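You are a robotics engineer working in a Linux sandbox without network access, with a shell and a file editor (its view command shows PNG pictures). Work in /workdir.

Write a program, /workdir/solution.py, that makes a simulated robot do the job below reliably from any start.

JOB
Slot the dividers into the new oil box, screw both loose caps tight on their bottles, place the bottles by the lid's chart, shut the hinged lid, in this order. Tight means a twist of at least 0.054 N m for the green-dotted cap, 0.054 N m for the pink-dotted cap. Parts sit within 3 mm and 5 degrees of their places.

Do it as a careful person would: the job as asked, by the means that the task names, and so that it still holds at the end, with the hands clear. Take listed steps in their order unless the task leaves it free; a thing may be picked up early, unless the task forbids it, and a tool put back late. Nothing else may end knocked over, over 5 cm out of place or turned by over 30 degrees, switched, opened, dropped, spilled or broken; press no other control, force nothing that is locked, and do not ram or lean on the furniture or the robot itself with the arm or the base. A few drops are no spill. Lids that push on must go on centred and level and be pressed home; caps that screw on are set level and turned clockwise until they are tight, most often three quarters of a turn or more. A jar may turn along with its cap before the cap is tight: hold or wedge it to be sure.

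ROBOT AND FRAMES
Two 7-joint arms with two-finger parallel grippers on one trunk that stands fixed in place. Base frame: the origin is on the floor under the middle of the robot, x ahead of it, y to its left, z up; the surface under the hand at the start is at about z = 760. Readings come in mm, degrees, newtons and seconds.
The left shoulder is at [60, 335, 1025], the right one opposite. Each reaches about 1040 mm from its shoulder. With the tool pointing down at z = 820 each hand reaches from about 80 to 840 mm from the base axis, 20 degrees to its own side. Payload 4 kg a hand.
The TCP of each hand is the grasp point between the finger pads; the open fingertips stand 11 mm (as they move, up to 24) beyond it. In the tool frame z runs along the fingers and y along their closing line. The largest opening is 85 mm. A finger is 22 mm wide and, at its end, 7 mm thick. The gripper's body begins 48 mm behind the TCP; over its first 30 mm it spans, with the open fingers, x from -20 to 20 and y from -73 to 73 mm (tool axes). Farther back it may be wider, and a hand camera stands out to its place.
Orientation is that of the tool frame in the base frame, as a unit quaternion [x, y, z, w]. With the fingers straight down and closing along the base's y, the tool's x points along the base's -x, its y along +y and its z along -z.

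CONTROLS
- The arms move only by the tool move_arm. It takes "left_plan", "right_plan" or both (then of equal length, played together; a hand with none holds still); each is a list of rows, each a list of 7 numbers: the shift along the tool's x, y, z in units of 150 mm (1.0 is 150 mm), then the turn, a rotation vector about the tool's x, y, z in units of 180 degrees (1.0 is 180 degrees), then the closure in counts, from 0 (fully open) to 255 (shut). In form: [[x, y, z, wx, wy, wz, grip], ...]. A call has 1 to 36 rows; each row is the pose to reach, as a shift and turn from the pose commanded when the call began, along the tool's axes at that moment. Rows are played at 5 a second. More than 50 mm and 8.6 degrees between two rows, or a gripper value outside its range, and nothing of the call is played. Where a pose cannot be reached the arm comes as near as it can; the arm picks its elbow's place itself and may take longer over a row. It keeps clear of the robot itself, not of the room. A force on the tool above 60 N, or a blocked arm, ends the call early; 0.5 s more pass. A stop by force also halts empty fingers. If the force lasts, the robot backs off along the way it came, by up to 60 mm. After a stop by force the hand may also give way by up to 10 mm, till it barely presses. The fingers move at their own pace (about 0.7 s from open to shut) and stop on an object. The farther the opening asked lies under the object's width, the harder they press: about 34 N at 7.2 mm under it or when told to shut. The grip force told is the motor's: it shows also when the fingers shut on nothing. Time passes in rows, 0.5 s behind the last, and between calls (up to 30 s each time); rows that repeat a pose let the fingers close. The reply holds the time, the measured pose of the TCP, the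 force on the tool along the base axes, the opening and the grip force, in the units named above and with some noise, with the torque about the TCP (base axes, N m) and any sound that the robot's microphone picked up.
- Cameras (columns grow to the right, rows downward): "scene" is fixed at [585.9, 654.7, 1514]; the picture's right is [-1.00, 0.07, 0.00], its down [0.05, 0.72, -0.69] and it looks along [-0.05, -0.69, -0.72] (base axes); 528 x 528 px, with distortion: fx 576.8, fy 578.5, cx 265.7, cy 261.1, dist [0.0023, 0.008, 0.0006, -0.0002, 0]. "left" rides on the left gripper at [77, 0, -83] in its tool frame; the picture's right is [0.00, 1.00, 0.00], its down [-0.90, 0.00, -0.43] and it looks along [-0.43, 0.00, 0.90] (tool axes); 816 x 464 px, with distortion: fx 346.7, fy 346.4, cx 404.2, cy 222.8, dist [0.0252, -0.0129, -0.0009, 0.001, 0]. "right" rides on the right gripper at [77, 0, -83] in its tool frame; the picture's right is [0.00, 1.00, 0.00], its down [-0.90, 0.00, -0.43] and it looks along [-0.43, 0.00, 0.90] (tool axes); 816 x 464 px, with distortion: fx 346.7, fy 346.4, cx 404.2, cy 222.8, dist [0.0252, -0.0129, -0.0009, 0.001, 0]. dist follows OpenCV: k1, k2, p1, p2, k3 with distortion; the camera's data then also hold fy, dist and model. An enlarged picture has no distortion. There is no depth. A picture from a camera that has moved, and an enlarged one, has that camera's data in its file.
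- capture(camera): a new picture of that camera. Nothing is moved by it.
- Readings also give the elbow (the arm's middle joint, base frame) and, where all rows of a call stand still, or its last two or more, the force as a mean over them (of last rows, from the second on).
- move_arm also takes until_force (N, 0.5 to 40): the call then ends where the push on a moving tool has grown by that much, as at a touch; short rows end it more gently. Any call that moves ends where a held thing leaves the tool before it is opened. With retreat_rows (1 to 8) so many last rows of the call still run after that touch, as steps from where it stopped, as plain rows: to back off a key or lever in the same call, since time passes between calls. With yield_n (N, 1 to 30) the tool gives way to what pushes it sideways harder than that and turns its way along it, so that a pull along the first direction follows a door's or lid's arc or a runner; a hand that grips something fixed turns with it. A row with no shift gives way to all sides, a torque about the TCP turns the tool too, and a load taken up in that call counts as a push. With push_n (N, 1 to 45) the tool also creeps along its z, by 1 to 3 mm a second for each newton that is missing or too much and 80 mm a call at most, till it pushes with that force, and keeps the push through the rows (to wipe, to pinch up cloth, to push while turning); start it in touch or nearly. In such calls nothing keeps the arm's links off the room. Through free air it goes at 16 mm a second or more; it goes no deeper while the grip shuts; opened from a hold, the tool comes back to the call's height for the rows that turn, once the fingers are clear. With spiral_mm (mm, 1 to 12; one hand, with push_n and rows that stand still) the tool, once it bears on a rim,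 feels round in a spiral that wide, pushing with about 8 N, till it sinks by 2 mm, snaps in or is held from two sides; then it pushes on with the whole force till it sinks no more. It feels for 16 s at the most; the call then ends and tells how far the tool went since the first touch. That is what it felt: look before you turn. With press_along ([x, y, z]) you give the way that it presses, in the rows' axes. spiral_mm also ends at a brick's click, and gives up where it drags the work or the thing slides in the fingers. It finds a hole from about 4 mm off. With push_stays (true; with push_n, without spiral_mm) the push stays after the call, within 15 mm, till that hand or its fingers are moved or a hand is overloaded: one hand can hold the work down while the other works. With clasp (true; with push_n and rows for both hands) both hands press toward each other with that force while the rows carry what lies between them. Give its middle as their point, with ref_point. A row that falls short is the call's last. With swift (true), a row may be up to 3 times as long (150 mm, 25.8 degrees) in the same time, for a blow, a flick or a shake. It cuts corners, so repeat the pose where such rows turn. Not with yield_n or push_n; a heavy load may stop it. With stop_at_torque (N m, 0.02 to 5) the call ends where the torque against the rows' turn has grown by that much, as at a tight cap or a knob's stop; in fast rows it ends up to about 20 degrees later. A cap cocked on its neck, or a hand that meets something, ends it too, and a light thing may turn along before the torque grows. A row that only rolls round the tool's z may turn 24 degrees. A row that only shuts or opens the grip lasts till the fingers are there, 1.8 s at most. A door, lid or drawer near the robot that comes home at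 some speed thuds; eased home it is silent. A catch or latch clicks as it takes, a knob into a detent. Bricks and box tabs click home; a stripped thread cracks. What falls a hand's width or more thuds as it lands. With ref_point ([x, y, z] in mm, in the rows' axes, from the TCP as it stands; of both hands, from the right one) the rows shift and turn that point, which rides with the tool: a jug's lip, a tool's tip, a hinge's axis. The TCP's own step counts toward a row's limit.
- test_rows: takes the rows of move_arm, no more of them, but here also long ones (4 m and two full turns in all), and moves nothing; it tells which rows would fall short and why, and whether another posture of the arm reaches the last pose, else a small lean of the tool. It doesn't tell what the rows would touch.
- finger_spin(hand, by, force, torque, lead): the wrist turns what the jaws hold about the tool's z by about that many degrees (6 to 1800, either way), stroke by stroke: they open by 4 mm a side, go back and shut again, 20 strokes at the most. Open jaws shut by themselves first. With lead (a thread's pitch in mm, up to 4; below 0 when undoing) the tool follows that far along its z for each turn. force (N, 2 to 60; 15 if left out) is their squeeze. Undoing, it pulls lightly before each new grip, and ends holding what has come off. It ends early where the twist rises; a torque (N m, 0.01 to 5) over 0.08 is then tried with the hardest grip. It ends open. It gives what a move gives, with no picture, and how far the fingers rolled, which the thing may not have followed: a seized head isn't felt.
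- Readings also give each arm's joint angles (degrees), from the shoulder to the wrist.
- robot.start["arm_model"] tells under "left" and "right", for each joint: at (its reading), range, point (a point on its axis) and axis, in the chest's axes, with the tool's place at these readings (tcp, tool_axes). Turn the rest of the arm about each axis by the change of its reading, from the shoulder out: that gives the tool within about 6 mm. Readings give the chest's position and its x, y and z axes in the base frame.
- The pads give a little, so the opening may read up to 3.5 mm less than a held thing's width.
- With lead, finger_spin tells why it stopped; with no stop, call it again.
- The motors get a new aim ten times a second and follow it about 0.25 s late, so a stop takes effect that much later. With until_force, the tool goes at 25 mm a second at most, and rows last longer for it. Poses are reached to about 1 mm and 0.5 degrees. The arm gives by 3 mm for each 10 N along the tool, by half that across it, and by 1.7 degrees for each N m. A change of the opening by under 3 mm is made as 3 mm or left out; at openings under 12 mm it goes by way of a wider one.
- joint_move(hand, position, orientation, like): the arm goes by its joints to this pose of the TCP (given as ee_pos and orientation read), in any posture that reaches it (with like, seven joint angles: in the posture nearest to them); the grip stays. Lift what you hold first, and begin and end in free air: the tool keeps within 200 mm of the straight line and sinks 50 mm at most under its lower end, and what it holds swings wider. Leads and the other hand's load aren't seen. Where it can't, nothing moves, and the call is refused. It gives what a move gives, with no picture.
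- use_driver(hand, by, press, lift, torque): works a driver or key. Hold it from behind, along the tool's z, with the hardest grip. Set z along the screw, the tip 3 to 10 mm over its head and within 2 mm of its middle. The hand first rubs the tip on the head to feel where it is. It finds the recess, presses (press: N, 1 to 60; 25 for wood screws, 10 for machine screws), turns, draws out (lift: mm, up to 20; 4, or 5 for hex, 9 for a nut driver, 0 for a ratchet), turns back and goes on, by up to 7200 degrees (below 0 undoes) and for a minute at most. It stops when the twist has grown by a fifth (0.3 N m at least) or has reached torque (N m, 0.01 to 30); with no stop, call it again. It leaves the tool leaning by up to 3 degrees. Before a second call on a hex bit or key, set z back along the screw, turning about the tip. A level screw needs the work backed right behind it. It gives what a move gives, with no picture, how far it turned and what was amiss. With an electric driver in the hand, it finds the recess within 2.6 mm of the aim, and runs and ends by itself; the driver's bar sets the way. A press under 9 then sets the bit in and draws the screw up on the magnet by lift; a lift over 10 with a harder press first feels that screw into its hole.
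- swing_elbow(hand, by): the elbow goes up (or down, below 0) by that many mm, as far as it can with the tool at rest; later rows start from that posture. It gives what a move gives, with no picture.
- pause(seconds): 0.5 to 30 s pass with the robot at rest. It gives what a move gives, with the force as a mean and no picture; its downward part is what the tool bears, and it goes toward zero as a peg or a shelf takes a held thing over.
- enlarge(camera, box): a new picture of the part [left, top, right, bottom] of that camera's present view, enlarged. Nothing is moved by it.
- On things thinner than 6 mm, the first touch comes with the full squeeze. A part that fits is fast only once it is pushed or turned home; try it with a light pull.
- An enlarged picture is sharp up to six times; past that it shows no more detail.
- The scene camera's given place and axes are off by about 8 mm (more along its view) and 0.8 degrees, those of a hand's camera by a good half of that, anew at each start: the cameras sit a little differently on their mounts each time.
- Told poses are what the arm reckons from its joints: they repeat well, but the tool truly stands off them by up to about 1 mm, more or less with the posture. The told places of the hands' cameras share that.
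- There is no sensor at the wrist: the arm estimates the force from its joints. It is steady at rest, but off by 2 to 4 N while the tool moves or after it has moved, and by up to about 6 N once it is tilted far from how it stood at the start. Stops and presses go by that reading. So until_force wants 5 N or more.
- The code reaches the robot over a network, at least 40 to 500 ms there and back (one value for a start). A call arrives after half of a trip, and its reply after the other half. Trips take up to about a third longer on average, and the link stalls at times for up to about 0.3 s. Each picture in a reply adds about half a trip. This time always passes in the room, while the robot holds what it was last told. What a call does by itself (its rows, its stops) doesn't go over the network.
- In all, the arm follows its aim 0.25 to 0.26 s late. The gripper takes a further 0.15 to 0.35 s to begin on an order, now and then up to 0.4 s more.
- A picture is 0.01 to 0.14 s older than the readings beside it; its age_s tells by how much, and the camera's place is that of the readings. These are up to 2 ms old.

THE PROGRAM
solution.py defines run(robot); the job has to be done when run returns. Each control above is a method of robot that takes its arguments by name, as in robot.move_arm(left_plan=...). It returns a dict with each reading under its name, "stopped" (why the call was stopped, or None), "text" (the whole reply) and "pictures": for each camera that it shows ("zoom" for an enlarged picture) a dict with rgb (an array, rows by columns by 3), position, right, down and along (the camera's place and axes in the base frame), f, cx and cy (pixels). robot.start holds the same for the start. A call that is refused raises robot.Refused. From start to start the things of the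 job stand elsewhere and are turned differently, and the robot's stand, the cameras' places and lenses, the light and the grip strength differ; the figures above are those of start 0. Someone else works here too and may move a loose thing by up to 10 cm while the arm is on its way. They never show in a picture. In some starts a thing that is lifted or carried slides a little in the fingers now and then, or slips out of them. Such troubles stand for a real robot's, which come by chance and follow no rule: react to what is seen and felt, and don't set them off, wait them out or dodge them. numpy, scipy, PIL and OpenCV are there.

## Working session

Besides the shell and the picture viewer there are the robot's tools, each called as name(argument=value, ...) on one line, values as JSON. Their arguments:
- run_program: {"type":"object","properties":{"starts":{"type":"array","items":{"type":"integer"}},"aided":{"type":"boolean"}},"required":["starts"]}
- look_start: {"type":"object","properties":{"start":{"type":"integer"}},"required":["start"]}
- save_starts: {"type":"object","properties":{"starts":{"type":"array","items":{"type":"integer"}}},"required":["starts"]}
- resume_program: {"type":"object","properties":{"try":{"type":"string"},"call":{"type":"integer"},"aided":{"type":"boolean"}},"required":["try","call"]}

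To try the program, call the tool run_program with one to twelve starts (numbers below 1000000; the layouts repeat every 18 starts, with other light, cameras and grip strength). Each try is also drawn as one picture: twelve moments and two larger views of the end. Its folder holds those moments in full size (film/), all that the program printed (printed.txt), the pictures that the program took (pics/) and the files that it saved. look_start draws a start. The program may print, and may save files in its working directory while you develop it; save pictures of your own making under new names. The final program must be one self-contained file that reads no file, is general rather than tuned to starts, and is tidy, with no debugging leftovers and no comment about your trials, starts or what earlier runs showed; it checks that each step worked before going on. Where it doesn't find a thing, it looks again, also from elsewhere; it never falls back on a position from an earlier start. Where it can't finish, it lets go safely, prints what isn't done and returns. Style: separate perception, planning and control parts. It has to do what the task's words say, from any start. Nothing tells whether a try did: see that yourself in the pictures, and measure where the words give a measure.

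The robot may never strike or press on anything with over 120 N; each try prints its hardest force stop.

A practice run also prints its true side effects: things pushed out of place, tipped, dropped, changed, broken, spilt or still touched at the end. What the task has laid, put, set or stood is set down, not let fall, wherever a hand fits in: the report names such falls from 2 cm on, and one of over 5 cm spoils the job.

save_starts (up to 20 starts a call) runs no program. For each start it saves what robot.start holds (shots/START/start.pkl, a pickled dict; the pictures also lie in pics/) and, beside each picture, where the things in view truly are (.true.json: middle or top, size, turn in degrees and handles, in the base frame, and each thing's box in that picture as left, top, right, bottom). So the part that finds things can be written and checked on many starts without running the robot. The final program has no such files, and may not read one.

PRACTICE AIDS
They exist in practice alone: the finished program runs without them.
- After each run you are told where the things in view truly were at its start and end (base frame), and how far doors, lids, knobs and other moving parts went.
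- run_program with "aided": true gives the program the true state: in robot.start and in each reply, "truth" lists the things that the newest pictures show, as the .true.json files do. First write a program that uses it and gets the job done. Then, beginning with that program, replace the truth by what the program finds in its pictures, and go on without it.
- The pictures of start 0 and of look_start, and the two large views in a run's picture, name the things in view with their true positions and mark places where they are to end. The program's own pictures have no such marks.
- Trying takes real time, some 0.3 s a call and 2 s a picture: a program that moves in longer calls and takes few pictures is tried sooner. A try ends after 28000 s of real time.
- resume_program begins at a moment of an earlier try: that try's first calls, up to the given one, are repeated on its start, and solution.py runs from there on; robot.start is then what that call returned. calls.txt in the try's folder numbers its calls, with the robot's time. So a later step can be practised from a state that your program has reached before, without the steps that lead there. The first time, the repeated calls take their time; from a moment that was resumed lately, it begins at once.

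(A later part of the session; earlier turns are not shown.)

```bash
cd /workdir; cat src/30_planning.py src/40_control.py
```

```text
# ======================================================================================
# Planning
# ======================================================================================

SHOULDER = {"left": np.array([60.0, 335.0, 1025.0]), "right": np.array([60.0, -335.0, 1025.0])}
UPPER_ARM, FOREARM, WRIST_TO_TCP = 421.0, 314.4, 309.5
WRIST_RANGE = (265.0, 712.0)            # distance from the shoulder at which the arm is at ease
ROLL_RANGE = 160.0                      # either way from the direction in which the arm points
JAW_CLEARANCE = 12.0                    # the jaws come down this much wider than the thing


def item_shape(item):
    """Points on a bottle or cap."""
    across = np.linalg.svd(item.axis[None])[2][1:]
    ring = np.array([heading(a)[:2] for a in range(0, 360, 45)]) @ across * item.radius
    return np.vstack([item.base + h * item.axis + ring for h in np.linspace(0.0, HEIGHT[item.kind], 4)])


def divider_shape(divider):
    points = lattice((-divider.length / 2, 0, -DIVIDER_HEIGHT), (divider.length / 2, 0, 0), 12.0)
    return divider.top + points @ rotation(divider.yaw * UP).T


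def between(start, goal, shift=15.0, turn=8.0):
    """Poses on the straight way from one pose to the other, the first left out."""
    change = goal - start
    swing = np.hypot(abs(change[3]) + abs(change[5]), change[4])
    count = int(max(1, np.ceil(norm(change[:3]) / shift), np.ceil(swing / turn)))
    return [start + change * k / count for k in range(1, count + 1)]


def tray(middle, frame, half_depth):
    """The five boards of the box or of its lid, each as middle, axes and half size."""
    half, boards = np.r_[BOX_HALF, half_depth], []
    for axis, end in ((0, 1), (0, -1), (1, 1), (1, -1), (2, 1)):
        size = half.copy()
        size[axis] = WALL / 2 if axis < 2 else (FLOOR_Z - MAT_Z) / 2
        boards.append((middle + end * (half[axis] - size[axis]) * frame[:, axis], frame, size))
    return boards


class Obstacles:
    """What stands on the table, as blocks and cylinders, but for the thing that is handled."""

    def __init__(self, world, without=None):
        box, self.mat = world.box, world.mat
        self.blocks = (
            tray(box.point(0.0, 0.0, (MAT_Z + RIM_Z) / 2), box.axes * [1, 1, -1], (RIM_Z - MAT_Z) / 2)
            + tray(box.lid_point(world.lid, LID_LENGTH / 2, 0.0, LID_DEPTH / 2), box.lid_axes(world.lid), LID_DEPTH / 2))
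        for divider in world.dividers + box.slots()[:world.seated]:
            if divider is not without:
                size = np.array([divider.length, DIVIDER_THICKNESS, DIVIDER_HEIGHT]) / 2
                self.blocks.append((divider.top - size[2] * UP, rotation(divider.yaw * UP), size))
        for holder in world.holders:
            self.blocks.append((np.r_[holder.top[:2], MAT_Z], rotation(holder.yaw * UP), np.array([42.0, 10.0, 13.0])))
        self.cylinders = []
        for item in world.items:
            if item is not without:
                self.cylinders.append((item.base, item.axis, CAP_RADIUS, HEIGHT[item.kind]))
                if item.kind != "cap":
                    self.cylinders.append((item.base, item.axis, BODY_RADIUS, 37.0))

    def distance(self, points):
        """How far each point is from the nearest thing (the table and the mat aside)."""
        gaps = [np.abs((points - middle) @ frame) - half for middle, frame, half in self.blocks]
        for base, axis, radius, length in self.cylinders:
            along = (points - base) @ axis
            out = norm(points - base - along[:, None] * axis)
            gaps.append(np.c_[out - radius, np.abs(along - length / 2) - length / 2, np.full(len(out), -1e3)])
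        gaps = np.array(gaps)
        return (norm(np.maximum(gaps, 0.0)) + np.minimum(gaps.max(axis=2), 0.0)).min(axis=0)

    def clearance(self, shape, hand_poses, enough=30.0):
        """The least gap that a shape, riding with the tool, leaves at these poses."""
        points = np.vstack([p[:3] + shape @ axes(p).T for p in hand_poses])
        ground = np.where(self.mat.margin(points) > -2.0, MAT_Z, TABLE_Z)
        if np.any(points[:, 2] < ground - 0.5):
            return -10.0
        points = points[points[:, 2] < RIM_Z + LID_LENGTH + enough]
        return min(enough, self.distance(points).min()) if len(points) else enough


def facing(hand, point):
    return azimuth(point[:3] - SHOULDER[hand])


def unwound(hand, hand_pose):
    """The same pose, its side given by the angle that keeps the wrist nearest to mid-range."""
    middle = facing(hand, hand_pose)
    return pose(hand_pose[:3], middle + wrap(hand_pose[3] - middle), *hand_pose[4:])


def wrist_and_elbow(hand, hand_pose):
    """Where they are, from the shoulder, when the elbow is as high as it can be."""
    wrist = hand_pose[:3] - WRIST_TO_TCP * axes(hand_pose)[:, 2] - SHOULDER[hand]
    span = norm(wrist)
    rise = (np.arcsin(wrist[2] / span)
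            + np.arccos(np.clip((UPPER_ARM ** 2 + span ** 2 - FOREARM ** 2) / (2 * UPPER_ARM * span), -1.0, 1.0)))
    return wrist, UPPER_ARM * (np.cos(rise) * heading(azimuth(wrist)) + np.sin(rise) * UP)


def in_reach(hand, hand_pose, roll=ROLL_RANGE, bend=12.0):
    """Whether the arm takes that pose well away from its limits and from straight joints."""
    wrist, elbow = wrist_and_elbow(hand, hand_pose)
    forearm, tool, outward = (wrist - elbow) / FOREARM, axes(hand_pose)[:, 2], heading(azimuth(wrist))
    inward = forearm[2] * outward - (forearm @ outward) * UP
    bent = np.arccos(np.clip(forearm @ tool, -1.0, 1.0))
    return bool(WRIST_RANGE[0] < norm(wrist) < WRIST_RANGE[1] and elbow @ outward > 80.0
                and bend < np.degrees(bent) < 113.0 and tool @ inward > -0.5 * np.sin(bent)
                and abs(hand_pose[3] - facing(hand, hand_pose)) <= roll)


def drawn_into_reach(hand, hand_pose):
    """The pose, shifted toward or away from the shoulder as far as the arm's length needs it."""
    wrist = wrist_and_elbow(hand, hand_pose)[0]
    limits = np.sqrt(np.maximum(np.add(WRIST_RANGE, (-10.0, 10.0)) ** 2 - wrist[2] ** 2, 0.0))
    return shifted(hand_pose, (np.clip(norm(wrist[:2]), *limits) - norm(wrist[:2])) * heading(azimuth(wrist)))


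def route(hand, obstacles, shape, start, goal, margin=10.0):
    """Up, across and down again, as low as the way is free."""
    for height in max(start[2], goal[2]) + np.arange(0.0, 300.0, 12.0):
        corners = [raised(p, height - p[2]) for p in (start, goal)]
        across = [drawn_into_reach(hand, p) for p in corners[:1] + between(*corners, 20.0, 12.0)]
        if obstacles.clearance(shape, across) >= margin:
            break
    way = [start] + corners + [goal]
    way = [p for a, b in zip(way, way[1:]) if norm(b - a) > 0.5 for p in between(a, b, 44.0, 7.9)]
    return [drawn_into_reach(hand, p) for p in way[:-1]] + [goal]


def viewpoint(target, side, lean, distance, tilt=0.0):
    """The pose in which the hand's camera looks straight at the target from that far."""
    attitude = pose(np.zeros(3), side, lean, tilt)
    return shifted(attitude, target - axes(attitude) @ (CAMERA_AT + distance * CAMERA_ALONG))


def reachable_viewpoint(hand, world, target, side, lean, distance):
    """That viewpoint, slanted away from the shoulder and drawn back as far as it has to be."""
    obstacles, shape = Obstacles(world), hand_shape(85.0)
    outward = np.radians(side - facing(hand, target))
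    for extra, slant in product((0.0, 30.0, 60.0), (0.0, 8.0, 16.0, 24.0, 32.0, 40.0, -10.0, -20.0)):
        view = unwound(hand, viewpoint(target, side, lean + slant * np.cos(outward), distance + extra,
                                       -slant * np.sin(outward)))
        if in_reach(hand, view) and obstacles.clearance(shape, [view]) > 15.0:
            return view
    return None


def calibration_views(hand, world):
    """Poses that show the box from all round, near and far, and in different parts of the picture."""
    middle, way = world.box.point(0.0, 0.0, RIM_Z), 1.0 if hand == "right" else -1.0
    for turn, lean, distance, aside in ((140, 0, 270, 90), (140, 0, 270, -90), (50, 15, 200, 0), (-40, 15, 330, 60),
                                        (-130, 0, 220, -70), (-130, 0, 220, 70)):
        side = facing(hand, middle) + way * turn
        view = reachable_viewpoint(hand, world, middle + aside * heading(side + 90.0), side, lean, distance)
        if view is not None:
            yield view


def survey_view(hand, eye, target, side):
    """A pose with the camera near `eye` that has the target in the clear part of the picture."""
    changes = product((0.0, -40.0, 40.0, 80.0, 120.0), (0.0, 40.0, 80.0), (0.0, 20.0, -20.0))
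    for out, drop, turn in sorted(changes, key=lambda change: abs(change[0]) + 1.5 * change[1] + 2.5 * abs(change[2])):
        camera = eye + out * heading(facing(hand, eye)) - drop * UP
        sight = unit(target - camera) @ rotation((side + turn) * UP)
        attitude = pose(np.zeros(3), side + turn, np.degrees(np.arctan2(sight[0], -sight[2])) + 14.0,
                        np.degrees(np.arcsin(sight[1])) / 2)
        view = unwound(hand, shifted(attitude, camera - axes(attitude) @ CAMERA_AT))
        if in_reach(hand, view):
            return view
    return None


def pad_reach(lean):
    """How far below the TCP the lowest corner of a pad is at that lean."""
    return TIP * np.cos(np.radians(lean)) + PAD_HALF * np.sin(np.radians(abs(lean)))


def jaw_clearance(world, item):
    return JAW_CLEARANCE / 2 if world.box.holds(item.base) else JAW_CLEARANCE


def pad_line(item):
    """How near to its base the pads may come: they take bottles by the cap or neck."""
    return {"bottle": 44.0, "open": 42.0, "cap": 2.5}[item.kind]


def grasp_from_above(item, side, lean, shallow=0.0):
    point = item.base + (pad_line(item) + shallow + pad_reach(lean)) * UP
    return pose(point - 18.0 * np.sin(np.radians(lean)) * heading(side), side, lean)


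def grasp_lying(item, lean):
    """The hand leans over the item's top end; with a lean below 0 the camera is on that side."""
    along = heading(azimuth(item.axis))
    point = (item.base + (pad_line(item) + pad_reach(90.0 - abs(lean))) * along
             + (2.5 - item.radius + pad_reach(lean)) * UP)
    return pose(point, azimuth(along if lean < 0 else -along), lean)


def grasp_across(item, turn, aside):
    """Straight down on a lying item: on a cap, or on the body of a bottle."""
    point = item.base + (min(HEIGHT[item.kind] / 2, 22.0) + aside) * item.axis
    return pose(point + (2.5 - item.radius + TIP) * UP, azimuth(item.axis) + turn)


def moved_with(grasp, before, after):
    """The same grasp of an item that is not quite where it was."""
    turn = wrap(azimuth(after.axis) - azimuth(before.axis)) if before.lying else 0.0
    return pose(after.middle + rotation(turn * UP) @ (grasp[:3] - before.middle), grasp[3] + turn, *grasp[4:])


def delivery(grasp, point, target, side, lean):
    """The pose that brings a point of the thing, taken in that grasp, to the target.

    The point lies in the thing's middle plane, which the jaws have drawn to their own middle.
    """
    attitude = pose(np.zeros(3), side, lean)
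    return shifted(attitude, target - axes(attitude) @ (in_tool(grasp, point) * [1, 0, 1]))


def rate(hand, obstacles, shape, hand_pose, rise=60.0, roll=ROLL_RANGE):
    """The gap that the hand keeps on its way down to that pose, or None out of reach."""
    if not (in_reach(hand, hand_pose, roll) and in_reach(hand, raised(hand_pose, rise), roll)):
        return None
    return obstacles.clearance(shape, [raised(hand_pose, h) for h in np.linspace(0.0, rise, 4)], 12.0)


def best_side(hand, obstacles, opening, pose_at):
    """Of all sides, the pose with the most room and the least twist of the wrist, with its merit."""
    shape, options = hand_shape(opening), []
    for side in np.arange(-180.0, 180.0, 15.0):
        option = unwound(hand, pose_at(side))
        gap = rate(hand, obstacles, shape, option)
        if gap is not None and gap > 0.5:
            options.append((gap - abs(option[3] - facing(hand, option)) / 45.0, option))
    return max(options, key=lambda option: option[0], default=(-np.inf, None))


def plan_transfer(hand, world, item, target, leans=(0.0, 10.0, 18.0, 26.0)):
    """A grasp of an upright item, and the pose that stands it at the target."""
    obstacles, width = Obstacles(world, item), 2 * CAP_RADIUS
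    there, plans = replace(item, base=target), []
    for lean in leans:
        merit_down, down = best_side(hand, obstacles, width + jaw_clearance(world, there), lambda s: grasp_from_above(there, s, lean))
        if down is not None:
            merit_up, up = best_side(hand, obstacles, width + jaw_clearance(world, item), lambda s: grasp_from_above(item, s, lean))
            if up is not None:
                plans.append((min(merit_up, merit_down) - lean / 10.0, up, down))
    if not plans:
        raise Setback("no free grasp")
    return max(plans, key=lambda plan: plan[0])[1:]


def plan_cap_grasp(hand, world, cap):
    """A grasp of an upright cap; a shallow one where the mat's edge is in the way."""
    obstacles = Obstacles(world, cap)
    for shallow in (0.0, MAT_Z - TABLE_Z - 1.0):
        _, grasp = best_side(hand, obstacles, 2 * CAP_RADIUS + JAW_CLEARANCE,
                             lambda side: grasp_from_above(cap, side, 0.0, shallow))
        if grasp is not None:
            return grasp
    raise Setback("no free grasp of the cap")


def grasp_divider(divider, side, lean):
    point = divider.top + (pad_reach(lean) - 13.0 - abs(lean) / 10.0) * UP
    return pose(point - 18.0 * np.sin(np.radians(lean)) * heading(side), side, lean)


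def plan_divider(hand, world, divider, slot):
    """A grasp of a standing divider that will do for the slot too, the camera at its outer end."""
    obstacles, plans = Obstacles(world, divider), []
    wide, narrow = hand_shape(24.0), hand_shape(12.0)
    for lean, flip in product((0.0, 10.0, -10.0, 20.0, -20.0, 28.0, -28.0), (0.0, 180.0)):
        up = unwound(hand, grasp_divider(divider, divider.yaw + flip, lean))
        down = unwound(hand, grasp_divider(slot, slot.yaw, lean))
        gaps = rate(hand, obstacles, wide, up), rate(hand, obstacles, narrow, down, roll=166.0)
        if None not in gaps and min(gaps) > -1.0:
            plans.append((min(gaps) - abs(lean) / 4.0 - abs(up[3] - down[3]) / 90.0, up))
    if not plans:
        raise Setback("no free grasp of the divider")
    return max(plans, key=lambda plan: plan[0])[1]


def plans_to_hold(world, item, grasp):
    """Ways for the right hand to hold the body of a bottle that hangs in the left hand.

    Each is the left hand's pose, and the right hand's poses in waiting and at the bottle.
    """
    obstacles, shape = Obstacles(world, item), hand_shape(45.0)
    for lift, across, side in product((60.0, 85.0), (10.0, -30.0, 50.0), (90.0, 75.0, 55.0)):
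        base = world.box.point(-BOX_HALF[0] - 35.0, across, MAT_Z + lift)
        left = delivery(grasp, item.base, base, side, 0.0)
        hold = pose(base + 17.0 * UP, side, 85.0)
        waiting, hold = (shifted(hold, -back * axes(hold)[:, 2]) for back in (130.0, 13.0))
        if (in_reach("left", left) and in_reach("right", hold) and in_reach("right", waiting)
                and obstacles.clearance(shape, [waiting, *between(waiting, hold, 40.0)]) > 6.0):
            yield left, waiting, hold


def free_spots(world, item, room=24.0):
    """Places on the mat where the item could stand with room around it, the nearest first."""
    mat = world.mat
    spots = lattice((*-mat.half, MAT_Z), (*mat.half, MAT_Z), 14.0) @ rotation(mat.yaw * UP).T + np.r_[mat.centre, 0.0]
    spots = spots[mat.margin(spots) > 22.0]
    obstacles = Obstacles(world, item)
    gaps = np.min([obstacles.distance(spots + h * UP) for h in (10.0, 50.0, 110.0)], axis=0)
    spots = spots[gaps > item.radius + room]
    return spots[np.argsort(norm(spots - item.middle))]


def room_to_turn(world, bottle, place):
    """Whether the left hand can turn all the way round on the bottle, were it to stand there."""
    sides = facing("left", place) + np.arange(-ROLL_RANGE, ROLL_RANGE + 1.0, 20.0)
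    poses = [grasp_from_above(Item("bottle", place, UP), side, 0.0) for side in sides]
    return (in_reach("left", raised(poses[1], 60.0))
            and Obstacles(world, bottle).clearance(hand_shape(2 * CAP_RADIUS + JAW_CLEARANCE), poses) > 2.5)


def plans_to_stand_up(hand, world, item):
    """Pairs of a grasp of a lying item and the pose that stands it on the mat, the best first."""
    obstacles, plans = Obstacles(world, item), []
    shape = hand_shape(2 * item.radius + JAW_CLEARANCE)
    spots = free_spots(world, item)
    for lean in (-22.0, -32.0, 45.0):
        grasp = unwound(hand, grasp_lying(item, lean))
        gap_up = rate(hand, obstacles, shape, grasp)
        if gap_up is None or gap_up < 0.5:
            continue
        for spot, side in product(spots[:80:5], np.arange(-180.0, 180.0, 20.0)):
            down = unwound(hand, delivery(grasp, item.base, spot, side, lean - 90.0 * np.sign(lean)))
            way = between(raised(grasp, 50.0), raised(down, 30.0), 100.0, 15.0)
            if all(in_reach(hand, p, 125.0, 25.0) for p in way[::-1]):
                gap = rate(hand, obstacles, shape, down, 40.0) or 0.0
                if gap > 5.0:
                    cost = abs(down[3] - grasp[3]) / 60.0 + norm(spot - item.middle) / 30.0 + abs(lean) / 8.0
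                    plans.append((cost - min(gap, gap_up), grasp, down))
    return [plan[1:] for plan in sorted(plans, key=lambda plan: plan[0])]


def plan_to_lay_elsewhere(hand, world, item):
    """A grasp of a lying item from above, and the pose that lays it where it is easily stood up."""
    obstacles, shape = Obstacles(world, item), hand_shape(2 * item.radius + JAW_CLEARANCE)
    grasps = [unwound(hand, grasp_across(item, turn, aside)) for aside, turn in product((0.0, 4.0, -4.0, 8.0, -8.0), (0.0, 180.0))]
    grasps = [grasp for grasp in grasps if (rate(hand, obstacles, shape, grasp) or 0.0) > 0.5][:2]
    for spot, turn, grasp in product(free_spots(world, item, 30.0)[::6], (90.0, -90.0, 45.0), grasps):
        middle = spot + item.radius * UP
        laid = replace(item, base=middle - HEIGHT[item.kind] / 2 * heading(turn), axis=heading(turn))
        down = unwound(hand, delivery(grasp, item.middle, middle, grasp[3] + turn - azimuth(item.axis), 0.0))
        later = unwound(hand, grasp_lying(laid, -22.0))
        if (all((rate(hand, obstacles, shape, p) or 0.0) > 5.0 for p in (down, later))
                and plans_to_stand_up(hand, replace(world, items=[laid if i is item else i for i in world.items]), laid)):
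            return grasp, down
    raise Setback("no way to stand the thing up")


def lid_path(box, side, offset):
    """Poses and openings with which the open jaws, astride the lid, swing it shut.

    The far finger pushes the lid over; then the lid sinks onto the near one and rides it down.
    """
    path = []
    for angle in np.arange(LID_OPEN, 3.9, -2.0):
        slant = np.interp(angle, [0.0, 50.0, 70.0], [45.0, 40.0, 28.0])
        attitude = pose(np.zeros(3), box.yaw + side, 0.0, -slant * np.sign(side))
        along = axes(attitude)[:, 2]
        across = np.cross(along, box.axes[:, 1])
        across *= np.sign(across[2])
        lip, back = (box.lid_point(angle, LID_LENGTH, offset, out) for out in (0.0, LID_DEPTH))
        opening = np.interp(angle, [20.0, 40.0, 62.0, 80.0], [85.0, 58.0, 58.0, 85.0])
        tip = np.interp(opening, [45.0, 65.0, 85.0], [21.7, 17.5, 11.0])
        bite = np.interp(angle, [4.0, 14.0, 60.0, 90.0], [4.0, 15.0, 15.0, 11.0])
        pushing = np.clip((angle - 50.0) / 6.0, 0.0, 1.0)
        middle = pushing * (back @ across - opening / 2) + (1 - pushing) * (lip @ across + opening / 2)
        depth = (max(lip @ along, back @ along) + bite) - tip
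        point = lip + (middle - lip @ across) * across + (depth - lip @ along) * along
        path.append((shifted(attitude, point), opening))
        if angle == LID_OPEN:
            path = [(shifted(path[0][0], gap * across), opening) for gap in (12.0, 8.0, 4.0, 0.0)]
    return path + [(shifted(path[-1][0], -gap * across), opening) for gap in (2.0, 4.0, 6.0)]

# ======================================================================================
# Control
# ======================================================================================

EASY_POSTURE = [0.0, 20.0, 0.0, 80.0, 0.0, 80.0, 0.0]


def closure(opening):
    return float(np.clip(255.0 * (1.0 - opening / 85.0), 0.0, 255.0))


class Arm:
    """One arm. Rows count from the pose last commanded, so that pose is tracked here: each call
    ends a little off it at random, and a small filter averages those readings."""

    def __init__(self, robot, name):
        self.robot, self.name = robot, name
        self.reply, self.camera = robot.start, Camera()
        self.opening = self.width
        self.load = None                # points of the thing held, in the tool frame
        self.origin = None              # the pose in which it was grasped
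        self.pose = pose(np.zeros(3), facing(name, self.read("ee_pos")))
        self.resync()

    def read(self, key):
        return np.array(self.reply[f"{self.name}_{key}"], float)

    @property
    def width(self):
        return float(self.read("gripper_width"))

    def measured(self):
        """The pose as last read."""
        side, pitch, roll = Rotation.from_quat(self.read("orientation")).as_euler("ZYX", degrees=True)
        return pose(self.read("ee_pos"), self.pose[3] + wrap(side - self.pose[3]), -pitch, wrap(roll - 180.0))

    def resync(self):
        self.pose = self.measured()
        self.axes = axes(self.pose)
        self.doubt_shift, self.doubt_turn = 100.0, 10.0

    def look(self, target=None, half=None):
        """A picture from the hand's camera; with a target, enlarged to that far on either side."""
        self.reply = self.robot.pause(seconds=0.5)
        hand_pose = self.measured()
        if target is None:
            picture = self.robot.capture(camera=self.name)["pictures"][self.name]
        else:
            box = zoom_box(self.robot.start["pictures"][self.name], hand_pose, target, half)
            picture = self.robot.enlarge(camera=self.name, box=box)["pictures"]["zoom"]
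        return View(self.camera, picture, hand_pose, self.width)

    def rows(self, poses, openings):
        return [[*map(float, (p[:3] - self.pose[:3]) @ self.axes / 150.0),
                 *map(float, rotation_vector(self.axes.T @ axes(p)) / 180.0),
                 closure(opening)] for p, opening in zip(poses, openings)]

    def send(self, rows, **options):
        self.reply = self.robot.move_arm(**{f"{self.name}_plan": rows}, **options)

    def play(self, poses, openings, **options):
        """One call of move_arm. Tells whether the last pose was reached."""
        self.send(self.rows(poses, openings), **options)
        start, goal = self.pose, poses[-1]
        self.opening = openings[-1]
        self.pose = (start + goal) / 2
        found = self.measured()
        miss, twist = found[:3] - goal[:3], rotation_vector(axes(found) @ axes(goal).T)
        if self.reply["stopped"] or "push_n" in options or norm(miss) > 4.0 or norm(twist) > 2.5:
            self.resync()
            return False
        self.pose, self.axes = goal.copy(), axes(goal)
        self.doubt_shift += np.radians(norm(goal[:3] - start[:3])) ** 2 * self.doubt_turn + 0.002
        gain = self.doubt_shift / (self.doubt_shift + 0.16)
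        self.pose[:3] += gain * miss
        self.doubt_shift *= 1.0 - gain
        if norm(goal[3:] - start[3:]) > 1.0:
            gain = self.doubt_turn / (self.doubt_turn + 0.09)
            self.axes = rotation(gain * twist) @ self.axes
            self.doubt_turn = self.doubt_turn * (1.0 - gain) + 0.001
        return True

    def follow(self, goals, opening=None, shift=45.0, turn=8.0, **options):
        """Goes through the poses, as far as it gets. Tells whether the last one was reached."""
        poses = [p for a, b in zip([self.pose, *goals], goals) for p in between(a, b, shift, turn)]
        opening = self.opening if opening is None else opening
        while poses:
            poses, count = between(self.pose, poses[0], 49.0, 8.4) + poses[1:], 1
            while count < min(36, len(poses)) and np.abs(poses[count] - self.pose)[3:].sum() < 175.0:
                count += 1
            arrived = self.play(poses[:count], [opening] * count, **options)
            poses = poses[count:]
            if self.load is not None and self.width < 1.0:
                self.load = None
                raise Setback("the thing slipped out of the fingers")
            if self.reply["stopped"]:
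                return False
        return arrived

    def move(self, goals, opening=None, **options):
        """Like follow, in free air: the last pose has to be reached."""
        for _ in range(3):
            if self.follow(goals, opening, **options):
                return
            if self.reply["stopped"]:
                raise Setback(self.reply["stopped"])
            goals = goals[-1:]
        raise Setback("a pose is out of reach")

    def lower(self, goal, force=6.0, step=5.0):
        """Goes slowly until it touches or arrives. Tells how far above the goal it ended."""
        self.follow([goal], shift=step, until_force=force)
        return self.read("ee_pos")[2] - goal[2]

    def press(self, force):
        """Pushes along the tool with that force. Tells at what height it came to rest."""
        self.send([[0.0] * 6 + [closure(self.opening)]] * 5, push_n=force)
        self.resync()
        return self.pose[2]

    def feel_height(self, point, side, lean, force):
        """Presses with shut fingers on the point. Tells how far above it they came to rest."""
        touch = pose(point + pad_reach(lean) * UP - 18.0 * np.sin(np.radians(lean)) * heading(side), side, lean)
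        self.move([raised(touch, 14.0)], 0.0)
        height = self.lower(raised(touch, -8.0), force, 3.0) - 8.0
        self.rise(30.0)
        return height

    def rise(self, height):
        """Straight up from where the hand is, whatever it was told last."""
        self.resync()
        self.move([raised(self.pose, height)])

    def roll(self, degrees, step, **options):
        """Turns the tool about its own axis; clockwise, seen from behind, is positive."""
        turns = np.linspace(0.0, degrees, int(np.ceil(abs(degrees) / step)) + 1)[1:]
        self.send([[0.0] * 5 + [float(turn) / 180.0, closure(self.opening)] for turn in turns], **options)
        self.pose[3] -= degrees * (0.5 if self.reply["stopped"] else 1.0)
        self.resync()

    def jaws(self, opening):
        self.opening = opening
        self.send([[0.0] * 6 + [closure(opening)]])

    def grasp(self, points, width):
        """Shuts on a thing of that width, which then rides with the tool."""
        self.jaws(0.0)
        if not max(1.0, width - 3.5) < self.width < width + 1.5:
            raise Setback(f"the jaws closed to {self.width:.1f} mm on a thing {width:.0f} mm wide")
        self.origin = self.measured()
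        self.load = in_tool(self.origin, points)

    def release(self, extra):
        self.load = None
        self.jaws(self.width + extra)

    def can_follow(self, goals):
        poses = [p for a, b in zip([self.pose, *goals], goals) for p in between(a, b, 200.0, 30.0)]
        reply = self.robot.test_rows(**{f"{self.name}_plan": self.rows(poses[:36], [self.opening] * 36)})
        return not reply.get(f"{self.name} hand would fall short")

    def travel(self, world, goal, opening=None, without=None):
        """Goes to the pose over whatever stands in the way."""
        self.raise_elbow()
        shape = hand_shape(max(self.width, opening or 0.0))
        if self.load is not None:
            shape = np.vstack([shape, self.load])
        self.move(route(self.name, Obstacles(world, without), shape, self.pose, goal), opening)

    def raise_elbow(self):
        """Turning the wrist lets the elbow drift down and out; this brings it back up."""
        sunk = SHOULDER[self.name][2] + wrist_and_elbow(self.name, self.pose)[1][2] - self.read("elbow")[2]
        if sunk > 25.0:
            self.reply = self.robot.swing_elbow(hand=self.name, by=float(sunk))

    @property
    def twisted(self):
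        """Whether the shoulder or the wrist has flipped over."""
        joints = self.read("joint angles")
        return bool(abs(joints[0]) > 100.0 or abs(joints[2]) > 100.0 or abs(joints[4]) > 90.0 or joints[5] < 10.0)

    def swing_to(self, goal):
        """Goes to a pose in free air by its joints, ending in an easy posture."""
        self.reply = self.robot.joint_move(hand=self.name, position=goal[:3].tolist(), like=EASY_POSTURE,
                                           orientation=Rotation.from_matrix(axes(goal)).as_quat().tolist())
        self.pose = goal
        self.resync()

    def spin(self, degrees, torque, lead):
        """Turns a cap until the twist reaches that torque. Tells whether it did."""
        self.reply = self.robot.finger_spin(hand=self.name, by=degrees, force=25.0, torque=torque, lead=lead)
        self.opening = self.width
        self.resync()
        return "rose to the torque" in (self.reply["stopped"] or "")
```

```bash
cd /workdir; cat src/50_job.py
```

```text
# ======================================================================================
# The job
# ======================================================================================

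PARK = {"left": pose((500.0, 460.0, 1050.0), 0.0), "right": pose((500.0, -460.0, 1050.0), 0.0)}
OVERVIEWS = ((500.0, -40.0, 1120.0), (590.0, -80.0, 1060.0), (420.0, -40.0, 1120.0), (540.0, -180.0, 1080.0))
SURVEY_PLACES = ((-30.0, 30.0, 0.0), (-30.0, 290.0, 0.0), (-190.0, 200.0, 90.0),      # x, y from the box; side
                 (-90.0, 400.0, 0.0), (70.0, 170.0, 0.0), (-90.0, -90.0, 0.0))
TIGHT_TWIST = 0.10                      # N m; well above the 0.054 N m that count as tight
THREAD_PITCH = 3.3
STROKE = 310.0                          # as far as the wrist turns a cap in one go
HOVER = 45.0                            # height above a grasp from which the last look is taken
PLACED_WITHIN = 2.2
SETBACKS_PER_STEP = 8


class Job:
    def __init__(self, robot):
        self.robot = robot
        self.left, self.right = Arm(robot, "left"), Arm(robot, "right")
        self.world = World()
        self.chart = None
        self.loose = set()              # the numbers of the bottles whose caps are not tight yet

    # ---- looking -------------------------------------------------------------------

    def find_box(self, arm):
        for point in OVERVIEWS:
            arm.move([unwound(arm.name, pose(point, 180.0))], 0.0)
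            view = arm.look()
            box = spot_box(view)
            if box is not None:
                self.world.box, self.world.mat = box, Mat(box.centre, np.full(2, 500.0), 0.0)
                return view
        raise Setback("the box is not in sight")

    def calibrate(self, arm):
        """Finds how the hand's camera really sits, from the box as it shows in several poses."""
        world, views = self.world, []
        for view_pose in calibration_views(arm.name, world):
            arm.travel(world, view_pose, 85.0)
            views.append(arm.look(world.box.point(0.0, 0.0, RIM_Z), 160.0))
        arm.camera.mount = np.zeros(6)
        arm.camera.grey = np.nanmedian([grey_of_mat(view, world.box) for view in views], axis=0)
        box = fit_box(views, world.box, calibrate=True)
        if box is None:
            raise Setback("the views of the box do not agree")
        world.box = box
        return views

    def check_box(self, view):
        box = locate_box(view, self.world.box)
        if box is None:
            raise Setback("the box is not where it was")
        self.world.box = box

    def look_at_box(self, arm):
        middle = self.world.box.point(0.0, 0.0, RIM_Z)
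        for turn, distance in ((110.0, 330.0), (40.0, 400.0), (-60.0, 400.0)):
            view_pose = reachable_viewpoint(arm.name, self.world, middle, facing(arm.name, middle) + turn, 12.0, distance)
            if view_pose is not None:
                arm.travel(self.world, view_pose, 85.0)
                with suppress(Setback):
                    return self.check_box(arm.look())
        raise Setback("the box is not in sight")

    def survey_dividers(self, arm):
        """Looks from two sides, and from more while dividers are missing."""
        world, views = self.world, []
        middle = world.box.point(-10.0, -190.0, MAT_Z + 15.0)
        for x, y in ((-130.0, -190.0), (110.0, -190.0), (-10.0, -100.0), (-10.0, -290.0)):
            view_pose = survey_view(arm.name, world.box.point(x, y, MAT_Z + 360.0), middle, 90.0)
            if view_pose is not None:
                arm.travel(world, view_pose, 0.0)
                views.append(Mosaic([arm.look(middle, 175.0), arm.look()]))
            if len(views) > 1:
                world.dividers, world.holders = find_dividers(views, world)
                if len(world.dividers) == 4 - world.seated:
                    return

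    def survey_items(self, arm):
        """Looks from two places, and from more until nine bottles and their caps are counted."""
        world, views, sightings = self.world, [], []
        middle = world.box.point(-40.0, 160.0, MAT_Z + 30.0)
        for x, y, side in SURVEY_PLACES:
            view_pose = survey_view(arm.name, world.box.point(x, y, MAT_Z + 470.0), middle, side)
            if view_pose is None:
                continue
            arm.travel(world, view_pose, 0.0)
            whole = arm.look()
            world.box = locate_box(whole, world.box) or world.box
            views.append(Mosaic([arm.look(middle + s * 60.0 * heading(side), 240.0) for s in (-1.0, 1.0)] + [whole]))
            sightings.append(sightings_of_items(views[-1], world))
            if len(views) > 1:
                world.items = find_items(views, sightings)
                name_items(world.items, self.chart)
                kinds = [item.kind for item in world.items]
                numbers = [item.number for item in world.items if item.kind != "cap"]
                if len(numbers) == 9 and None not in numbers and kinds.count("cap") == kinds.count("open"):
                    return
        raise Setback("not all bottles and caps are in sight")

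    def look_at_chart(self, arm):
        box = self.world.box
        middle = box.lid_point(LID_OPEN, CHART_ROWS[1], 0.0, CHART_DEPTH)
        for turn, lean, distance in ((-170.0, -28.0, 290.0), (-150.0, -20.0, 330.0), (170.0, -35.0, 260.0)):
            view_pose = reachable_viewpoint(arm.name, self.world, middle, box.yaw + turn, lean, distance)
            if view_pose is not None:
                arm.travel(self.world, view_pose, 85.0)
                self.chart = read_chart(arm.look(middle, 140.0), box)
                if self.chart is not None:
                    return
        raise Setback("the chart cannot be read")

    def look_closely(self, arm, item):
        """Corrects the item's place from near by."""
        found = fit_item([arm.look(item.top, 55.0)], item, 7.0)
        if found is None:
            raise Setback("the thing is not where it was")
        item.base, item.axis = found.base, found.axis

    # ---- handling ------------------------------------------------------------------

    def park(self, arm):
        if self.world.box is None or (arm.twisted and arm.pose[2] > 1020.0):
            arm.swing_to(PARK[arm.name])
        elif norm(arm.pose - PARK[arm.name]) > 20.0:
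            arm.travel(self.world, PARK[arm.name])
            if arm.twisted:
                arm.swing_to(PARK[arm.name])

    def other(self, arm):
        return self.right if arm is self.left else self.left

    def take(self, arm, item, grasp, width=None):
        """Looks at the item from just above, grasps and lifts it. Gives the grasp as it was made."""
        width = width or 2 * (NECK_RADIUS if item.kind == "open" else CAP_RADIUS)
        arm.travel(self.world, raised(grasp, HOVER), width + jaw_clearance(self.world, item))
        planned = replace(item)
        self.look_closely(arm, item)
        grasp = moved_with(grasp, planned, item)
        arm.move([raised(grasp, 22.0)])
        if arm.lower(grasp) > 2.0:
            raise Setback("the fingers came down on something")
        arm.grasp(item_shape(item), width)
        arm.move([raised(arm.pose, 50.0)], shift=15.0)
        return arm.origin

    def put(self, arm, item, down, extra=JAW_CLEARANCE, hover=14.0):
        """Carries the held item over the pose, sets it down by touch and lets go."""
        arm.travel(self.world, raised(down, hover), without=item)
        if arm.lower(raised(down, -2.5)) > 11.5:
            raise Setback("the thing met something before it was down")
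        arm.release(extra)

    def lay_elsewhere(self, arm, item):
        up, down = plan_to_lay_elsewhere(arm.name, self.world, item)
        spot = down[:3] + axes(down) @ in_tool(up, item.middle)
        grasp = self.take(arm, item, up, 2 * item.radius)
        self.put(arm, item, delivery(grasp, item.middle, spot, down[3], 0.0))
        arm.rise(40.0)

    def stand_up(self, arm, item):
        for up, down in plans_to_stand_up(arm.name, self.world, item)[:12]:
            if arm.can_follow([raised(up, 90.0), up, raised(up, 90.0), raised(down, 60.0), down]):
                break
        else:
            return self.lay_elsewhere(arm, item)
        spot = down[:3] + axes(down) @ in_tool(up, item.base)
        grasp = self.take(arm, item, up)
        self.put(arm, item, delivery(grasp, item.base, spot, *down[3:5]))
        item.base, item.axis = spot, UP
        arm.move([shifted(arm.pose, 25.0 * UP - 25.0 * axes(arm.pose)[:, 2])])
        self.park(arm)

    def set_aside(self, arm, item, spot):
        up, down = plan_transfer(arm.name, self.world, item, spot)
        grasp = self.take(arm, item, up)
        self.put(arm, item, delivery(grasp, item.base, spot, *down[3:5]))
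        item.base = spot
        arm.rise(30.0)

    def put_in_cell(self, arm, bottle):
        world, over_rim = self.world, RIM_Z - FLOOR_Z + 10.0
        up, down = plan_transfer(arm.name, world, bottle, world.box.cell(bottle.number))
        grasp = self.take(arm, bottle, up)
        for _ in range(3):
            cell = world.box.cell(bottle.number)
            arm.travel(world, raised(delivery(grasp, bottle.base, cell, *down[3:5]), over_rim + 18.0), without=bottle)
            self.check_box(arm.look())
            if norm(world.box.cell(bottle.number) - cell) < 5.0:
                break
        cell = world.box.cell(bottle.number)
        down = delivery(grasp, bottle.base, cell, *down[3:5])
        arm.move([raised(down, over_rim)])
        if arm.lower(raised(down, -2.5)) > 11.5:
            raise Setback("the bottle met something on its way into the cell")
        arm.release(JAW_CLEARANCE / 2)
        bottle.base = cell
        arm.rise(30.0)

    def take_divider(self, arm, divider, slot):
        """Grasps and lifts a standing divider. Gives the middle of its top in the tool frame."""
        up = plan_divider(arm.name, self.world, divider, slot)
        arm.travel(self.world, raised(up, HOVER), 24.0)
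        found = fit_divider([arm.look()], [divider], 6.0)
        if found is None:
            raise Setback("the divider is not where it was")
        up = grasp_divider(found, up[3] + wrap(found.yaw - divider.yaw), up[4])
        arm.move([raised(up, 18.0)])
        if arm.lower(up) > 2.0:
            raise Setback("the fingers came down on something")
        arm.grasp(divider_shape(found), DIVIDER_THICKNESS)
        arm.move([raised(arm.pose, 50.0)], shift=15.0)
        return in_tool(arm.origin, found.top) * [1, 0, 1], up[4]

    def insert(self, arm, divider):
        """Takes the divider to the next slot, lines its end up with the groove and presses it home."""
        world, depth = self.world, RIM_Z - FLOOR_Z
        held, lean = self.take_divider(arm, divider, world.box.slots()[world.seated])

        def seated(along, above):
            slot = world.box.slots()[world.seated]
            attitude = pose(slot.top + along * heading(slot.yaw) + above * UP, slot.yaw, lean)
            return unwound(arm.name, shifted(attitude, -axes(attitude) @ held))

        for nudge in (0.0, -0.9, 0.9, -1.8, 1.8):
            arm.travel(world, seated(25.0, depth + 22.0), without=divider)
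            self.check_box(arm.look())
            now = arm.measured()
            top, along = now[:3] + axes(now) @ held, heading(now[3])
            offset = end_offset(arm.look(top + divider.length / 2 * along - 20.0 * UP, 35.0), top, along, divider.length)
            held = held + (offset or 0.0) * along @ axes(now)
            arm.travel(world, seated(nudge, depth + 22.0), without=divider)
            arm.move([seated(nudge, depth + 9.0)])
            if arm.lower(seated(nudge, depth - 10.0), 5.0, 2.5) < 2.0:
                break
            arm.rise(22.0)
        else:
            raise Setback("the divider does not find its grooves")
        if arm.lower(seated(nudge, -1.5), 8.0) > 10.5:
            raise Setback("the divider did not go in")
        arm.release(9.0)
        arm.rise(28.0)
        world.dividers.remove(divider)

    def press_divider(self, arm):
        """Presses on the next slot's divider. Tells whether there is one, all the way down."""
        slot = self.world.box.slots()[self.world.seated]
        return abs(arm.feel_height(slot.top, arm.pose[3], arm.pose[4], 10.0)) < 2.5

    def screw_on(self, arm, cap, bottle):
        """Sets the cap on the neck and runs it down, pressing the bottle onto the mat meanwhile."""
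        grasp = self.take(arm, cap, plan_cap_grasp(arm.name, self.world, cap))
        side = facing(arm.name, bottle.base) + STROKE / 2
        for nudge in (0.0, -1.2, 1.2):
            arm.travel(self.world, delivery(grasp, cap.base, bottle.base + (CAP_REST + 50.0) * UP, side, 0.0), without=cap)
            self.look_closely(arm, bottle)
            seated = delivery(grasp, cap.base, bottle.base + CAP_REST * UP + nudge * heading(side), side, 0.0)
            arm.move([raised(seated, 18.0)])
            if arm.lower(raised(seated, -7.0)) < 2.0:
                raise Setback("there is no neck under the cap")
            if arm.press(5.0) < seated[2] + 5.5:
                break
        else:
            raise Setback("the cap does not go over the neck")
        self.world.items.remove(cap)
        bottle.kind, arm.load = "bottle", None
        arm.roll(STROKE, 12.0, push_n=10.0)
        arm.release(JAW_CLEARANCE)
        arm.rise(20.0)
        arm.roll(-STROKE, 22.0)
        arm.move([raised(grasp_from_above(bottle, side, 0.0), 15.0)])
        arm.lower(grasp_from_above(bottle, side, 0.0))
        arm.grasp(item_shape(bottle), 2 * CAP_RADIUS)
        arm.roll(STROKE, 12.0, push_n=10.0)
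        arm.release(JAW_CLEARANCE)
        arm.rise(40.0)

    def tighten(self, bottle):
        """The right hand holds the bottle while the left one turns the cap up to its twist."""
        left, right = self.left, self.right
        up, down = plan_transfer(left.name, self.world, bottle, bottle.base, leans=(0.0,))
        for station, waiting, hold in plans_to_hold(self.world, bottle, up):
            if right.can_follow([raised(waiting, 100.0), waiting, hold]):
                break
        else:
            raise Setback("no way to hold the bottle")
        self.park(left)
        right.move([raised(waiting, 100.0), waiting], 45.0)
        grasp = self.take(left, bottle, up)
        hanging = station[:3] + axes(station) @ (in_tool(grasp, bottle.base) * [1, 0, 1])
        left.travel(self.world, station, without=bottle)
        try:
            right.move([hold], shift=15.0)
            right.grasp(hanging[None], 2 * BODY_RADIUS)
            if any(left.spin(360.0, TIGHT_TWIST, THREAD_PITCH) for _ in range(2)):
                self.loose.discard(bottle.number)
            left.move([station])
            left.grasp(item_shape(replace(bottle, base=hanging)), 2 * CAP_RADIUS)
            left.origin = grasp
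        finally:
            right.release(20.0)
            right.move([waiting])
        self.put(left, bottle, grasp)
        left.rise(30.0)
        self.park(right)
        if bottle.number in self.loose:
            raise Setback("the cap did not come up to its twist")

    def swing_lid(self):
        box = self.world.box
        for arm, side in product((self.left, self.right) if box.centre[1] > 0 else (self.right, self.left), (90.0, -90.0)):
            path = lid_path(box, side, 25.0 if arm is self.left else -25.0)
            poses = [p for p, _ in path]
            above = shifted(poses[0], -45.0 * axes(poses[0])[:, 2])
            if arm.can_follow([above] + poses[::8] + poses[-1:]):
                break
        else:
            raise Setback("the lid is out of reach")
        self.park(self.other(arm))
        arm.travel(self.world, above, 85.0)
        arm.move(poses[:1], shift=10.0)
        for start in range(1, len(path), 30):
            if not arm.play(*zip(*path[start:start + 30]), until_force=15.0):
                raise Setback("the lid met something")
        self.world.lid = 0.0
        arm.move([shifted(arm.pose, -30.0 * axes(arm.pose)[:, 2] + 10.0 * UP)])
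        return arm

    def let_go(self, arm):
        """After a setback: puts back what the hand holds, opens it and takes it out of the way."""
        arm.resync()
        if arm.load is not None and arm.width > 1.0:
            with suppress(Setback):
                arm.rise(50.0)
                arm.move([raised(arm.origin, max(60.0, arm.pose[2] - arm.origin[2])), raised(arm.origin, 45.0)])
                arm.lower(raised(arm.origin, -2.5))
        if 1.0 < arm.width < 30.0 and arm.opening < arm.width - 1.0:
            arm.release(JAW_CLEARANCE / 2)
        arm.load = None
        with suppress(Setback, self.robot.Refused):
            if arm.pose[2] < 950.0:
                arm.rise(70.0)
            self.park(arm)

    # ---- the steps: each call does one piece and tells whether the step is complete ----

    def get_ready(self):
        left, right = self.left, self.right
        self.park(left)
        views = [self.find_box(right)]
        views += self.calibrate(right)
        mat = find_mat(views, self.world.box)
        if mat is None:
            raise Setback("the mat is not in sight")
        self.world.mat = mat
        self.park(right)
        self.calibrate(left)
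        self.look_at_chart(left)
        self.park(left)
        return True

    def slot_dividers(self):
        world, arm = self.world, self.right
        self.look_at_box(arm)
        self.survey_dividers(arm)
        while world.seated < 4:
            fitting = [d for d in world.dividers if d.length == world.box.slots()[world.seated].length]
            if not fitting:
                raise Setback("no divider for the next slot stands ready")
            self.insert(arm, fitting[0])
            if not self.press_divider(arm):
                raise Setback("the divider is not all the way down")
            world.seated += 1
        self.park(arm)
        return True

    def cap_bottles(self):
        world, arm = self.world, self.left
        self.survey_items(arm)
        self.loose |= {item.number for item in world.items if item.kind == "open"}
        if not self.loose:
            return True
        bottle = next(item for item in world.items if item.kind != "cap" and item.number == min(self.loose))
        if not bottle.upright:
            self.stand_up(arm, bottle)
        elif bottle.kind == "bottle":
            self.tighten(bottle)
        elif not room_to_turn(world, bottle, bottle.base):
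            self.set_aside(arm, bottle, next(spot for spot in free_spots(world, bottle) if room_to_turn(world, bottle, spot)))
        else:
            cap = min((item for item in world.items if item.kind == "cap"),
                      key=lambda cap: (cap.number != bottle.number, cap.upright))
            if cap.upright:
                self.screw_on(arm, cap, bottle)
            else:
                self.stand_up(arm, cap)
        return False

    def place_bottles(self):
        world, arm = self.world, self.left
        self.survey_items(arm)
        waiting = [item for item in world.items if norm(item.base - world.box.cell(item.number)) > PLACED_WITHIN]
        if not waiting:
            return True

        def blocked(bottle):
            return any(norm(other.base - world.box.cell(bottle.number)) < 20.0 for other in waiting if other is not bottle)

        bottle = min(waiting, key=lambda item: (not world.box.holds(item.base), item.lying, item.base[1]))
        if bottle.lying:
            self.stand_up(arm, bottle)
        elif blocked(bottle):
            self.set_aside(arm, bottle, free_spots(world, bottle)[0])
        else:
            self.put_in_cell(arm, bottle)
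        return False

    def shut_lid(self):
        arm = self.swing_lid()
        front = self.world.box.lid_point(0.0, LID_LENGTH - 20.0, 0.0, LID_DEPTH)
        side = facing(arm.name, front)
        arm.travel(self.world, pose(front + 60.0 * UP, side), 0.0)
        if not abs(arm.feel_height(front, side, 0.0, 8.0)) < 2.5:
            raise Setback("the lid is not down on the rim")
        return True

    def work_at(self, step):
        setbacks = 0
        for _ in range(30):
            try:
                if step():
                    return
            except (Setback, self.robot.Refused) as trouble:
                print("Setback:", trouble)
                for arm in (self.left, self.right):
                    self.let_go(arm)
                setbacks += 1
                if setbacks == SETBACKS_PER_STEP:
                    break
        raise Unfinished


def run(robot):
    job = Job(robot)
    steps = [("finding the box and reading its chart", job.get_ready), ("slotting the dividers", job.slot_dividers),
             ("screwing the caps tight", job.cap_bottles), ("placing the bottles", job.place_bottles),
             ("shutting the lid", job.shut_lid)]
    with suppress(Unfinished):
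        while steps:
            job.work_at(steps[0][1])
            print("Done:", steps.pop(0)[0])
    for arm in (job.left, job.right):
        job.let_go(arm)
    for name, _ in steps:
        print("Not done:", name)
```

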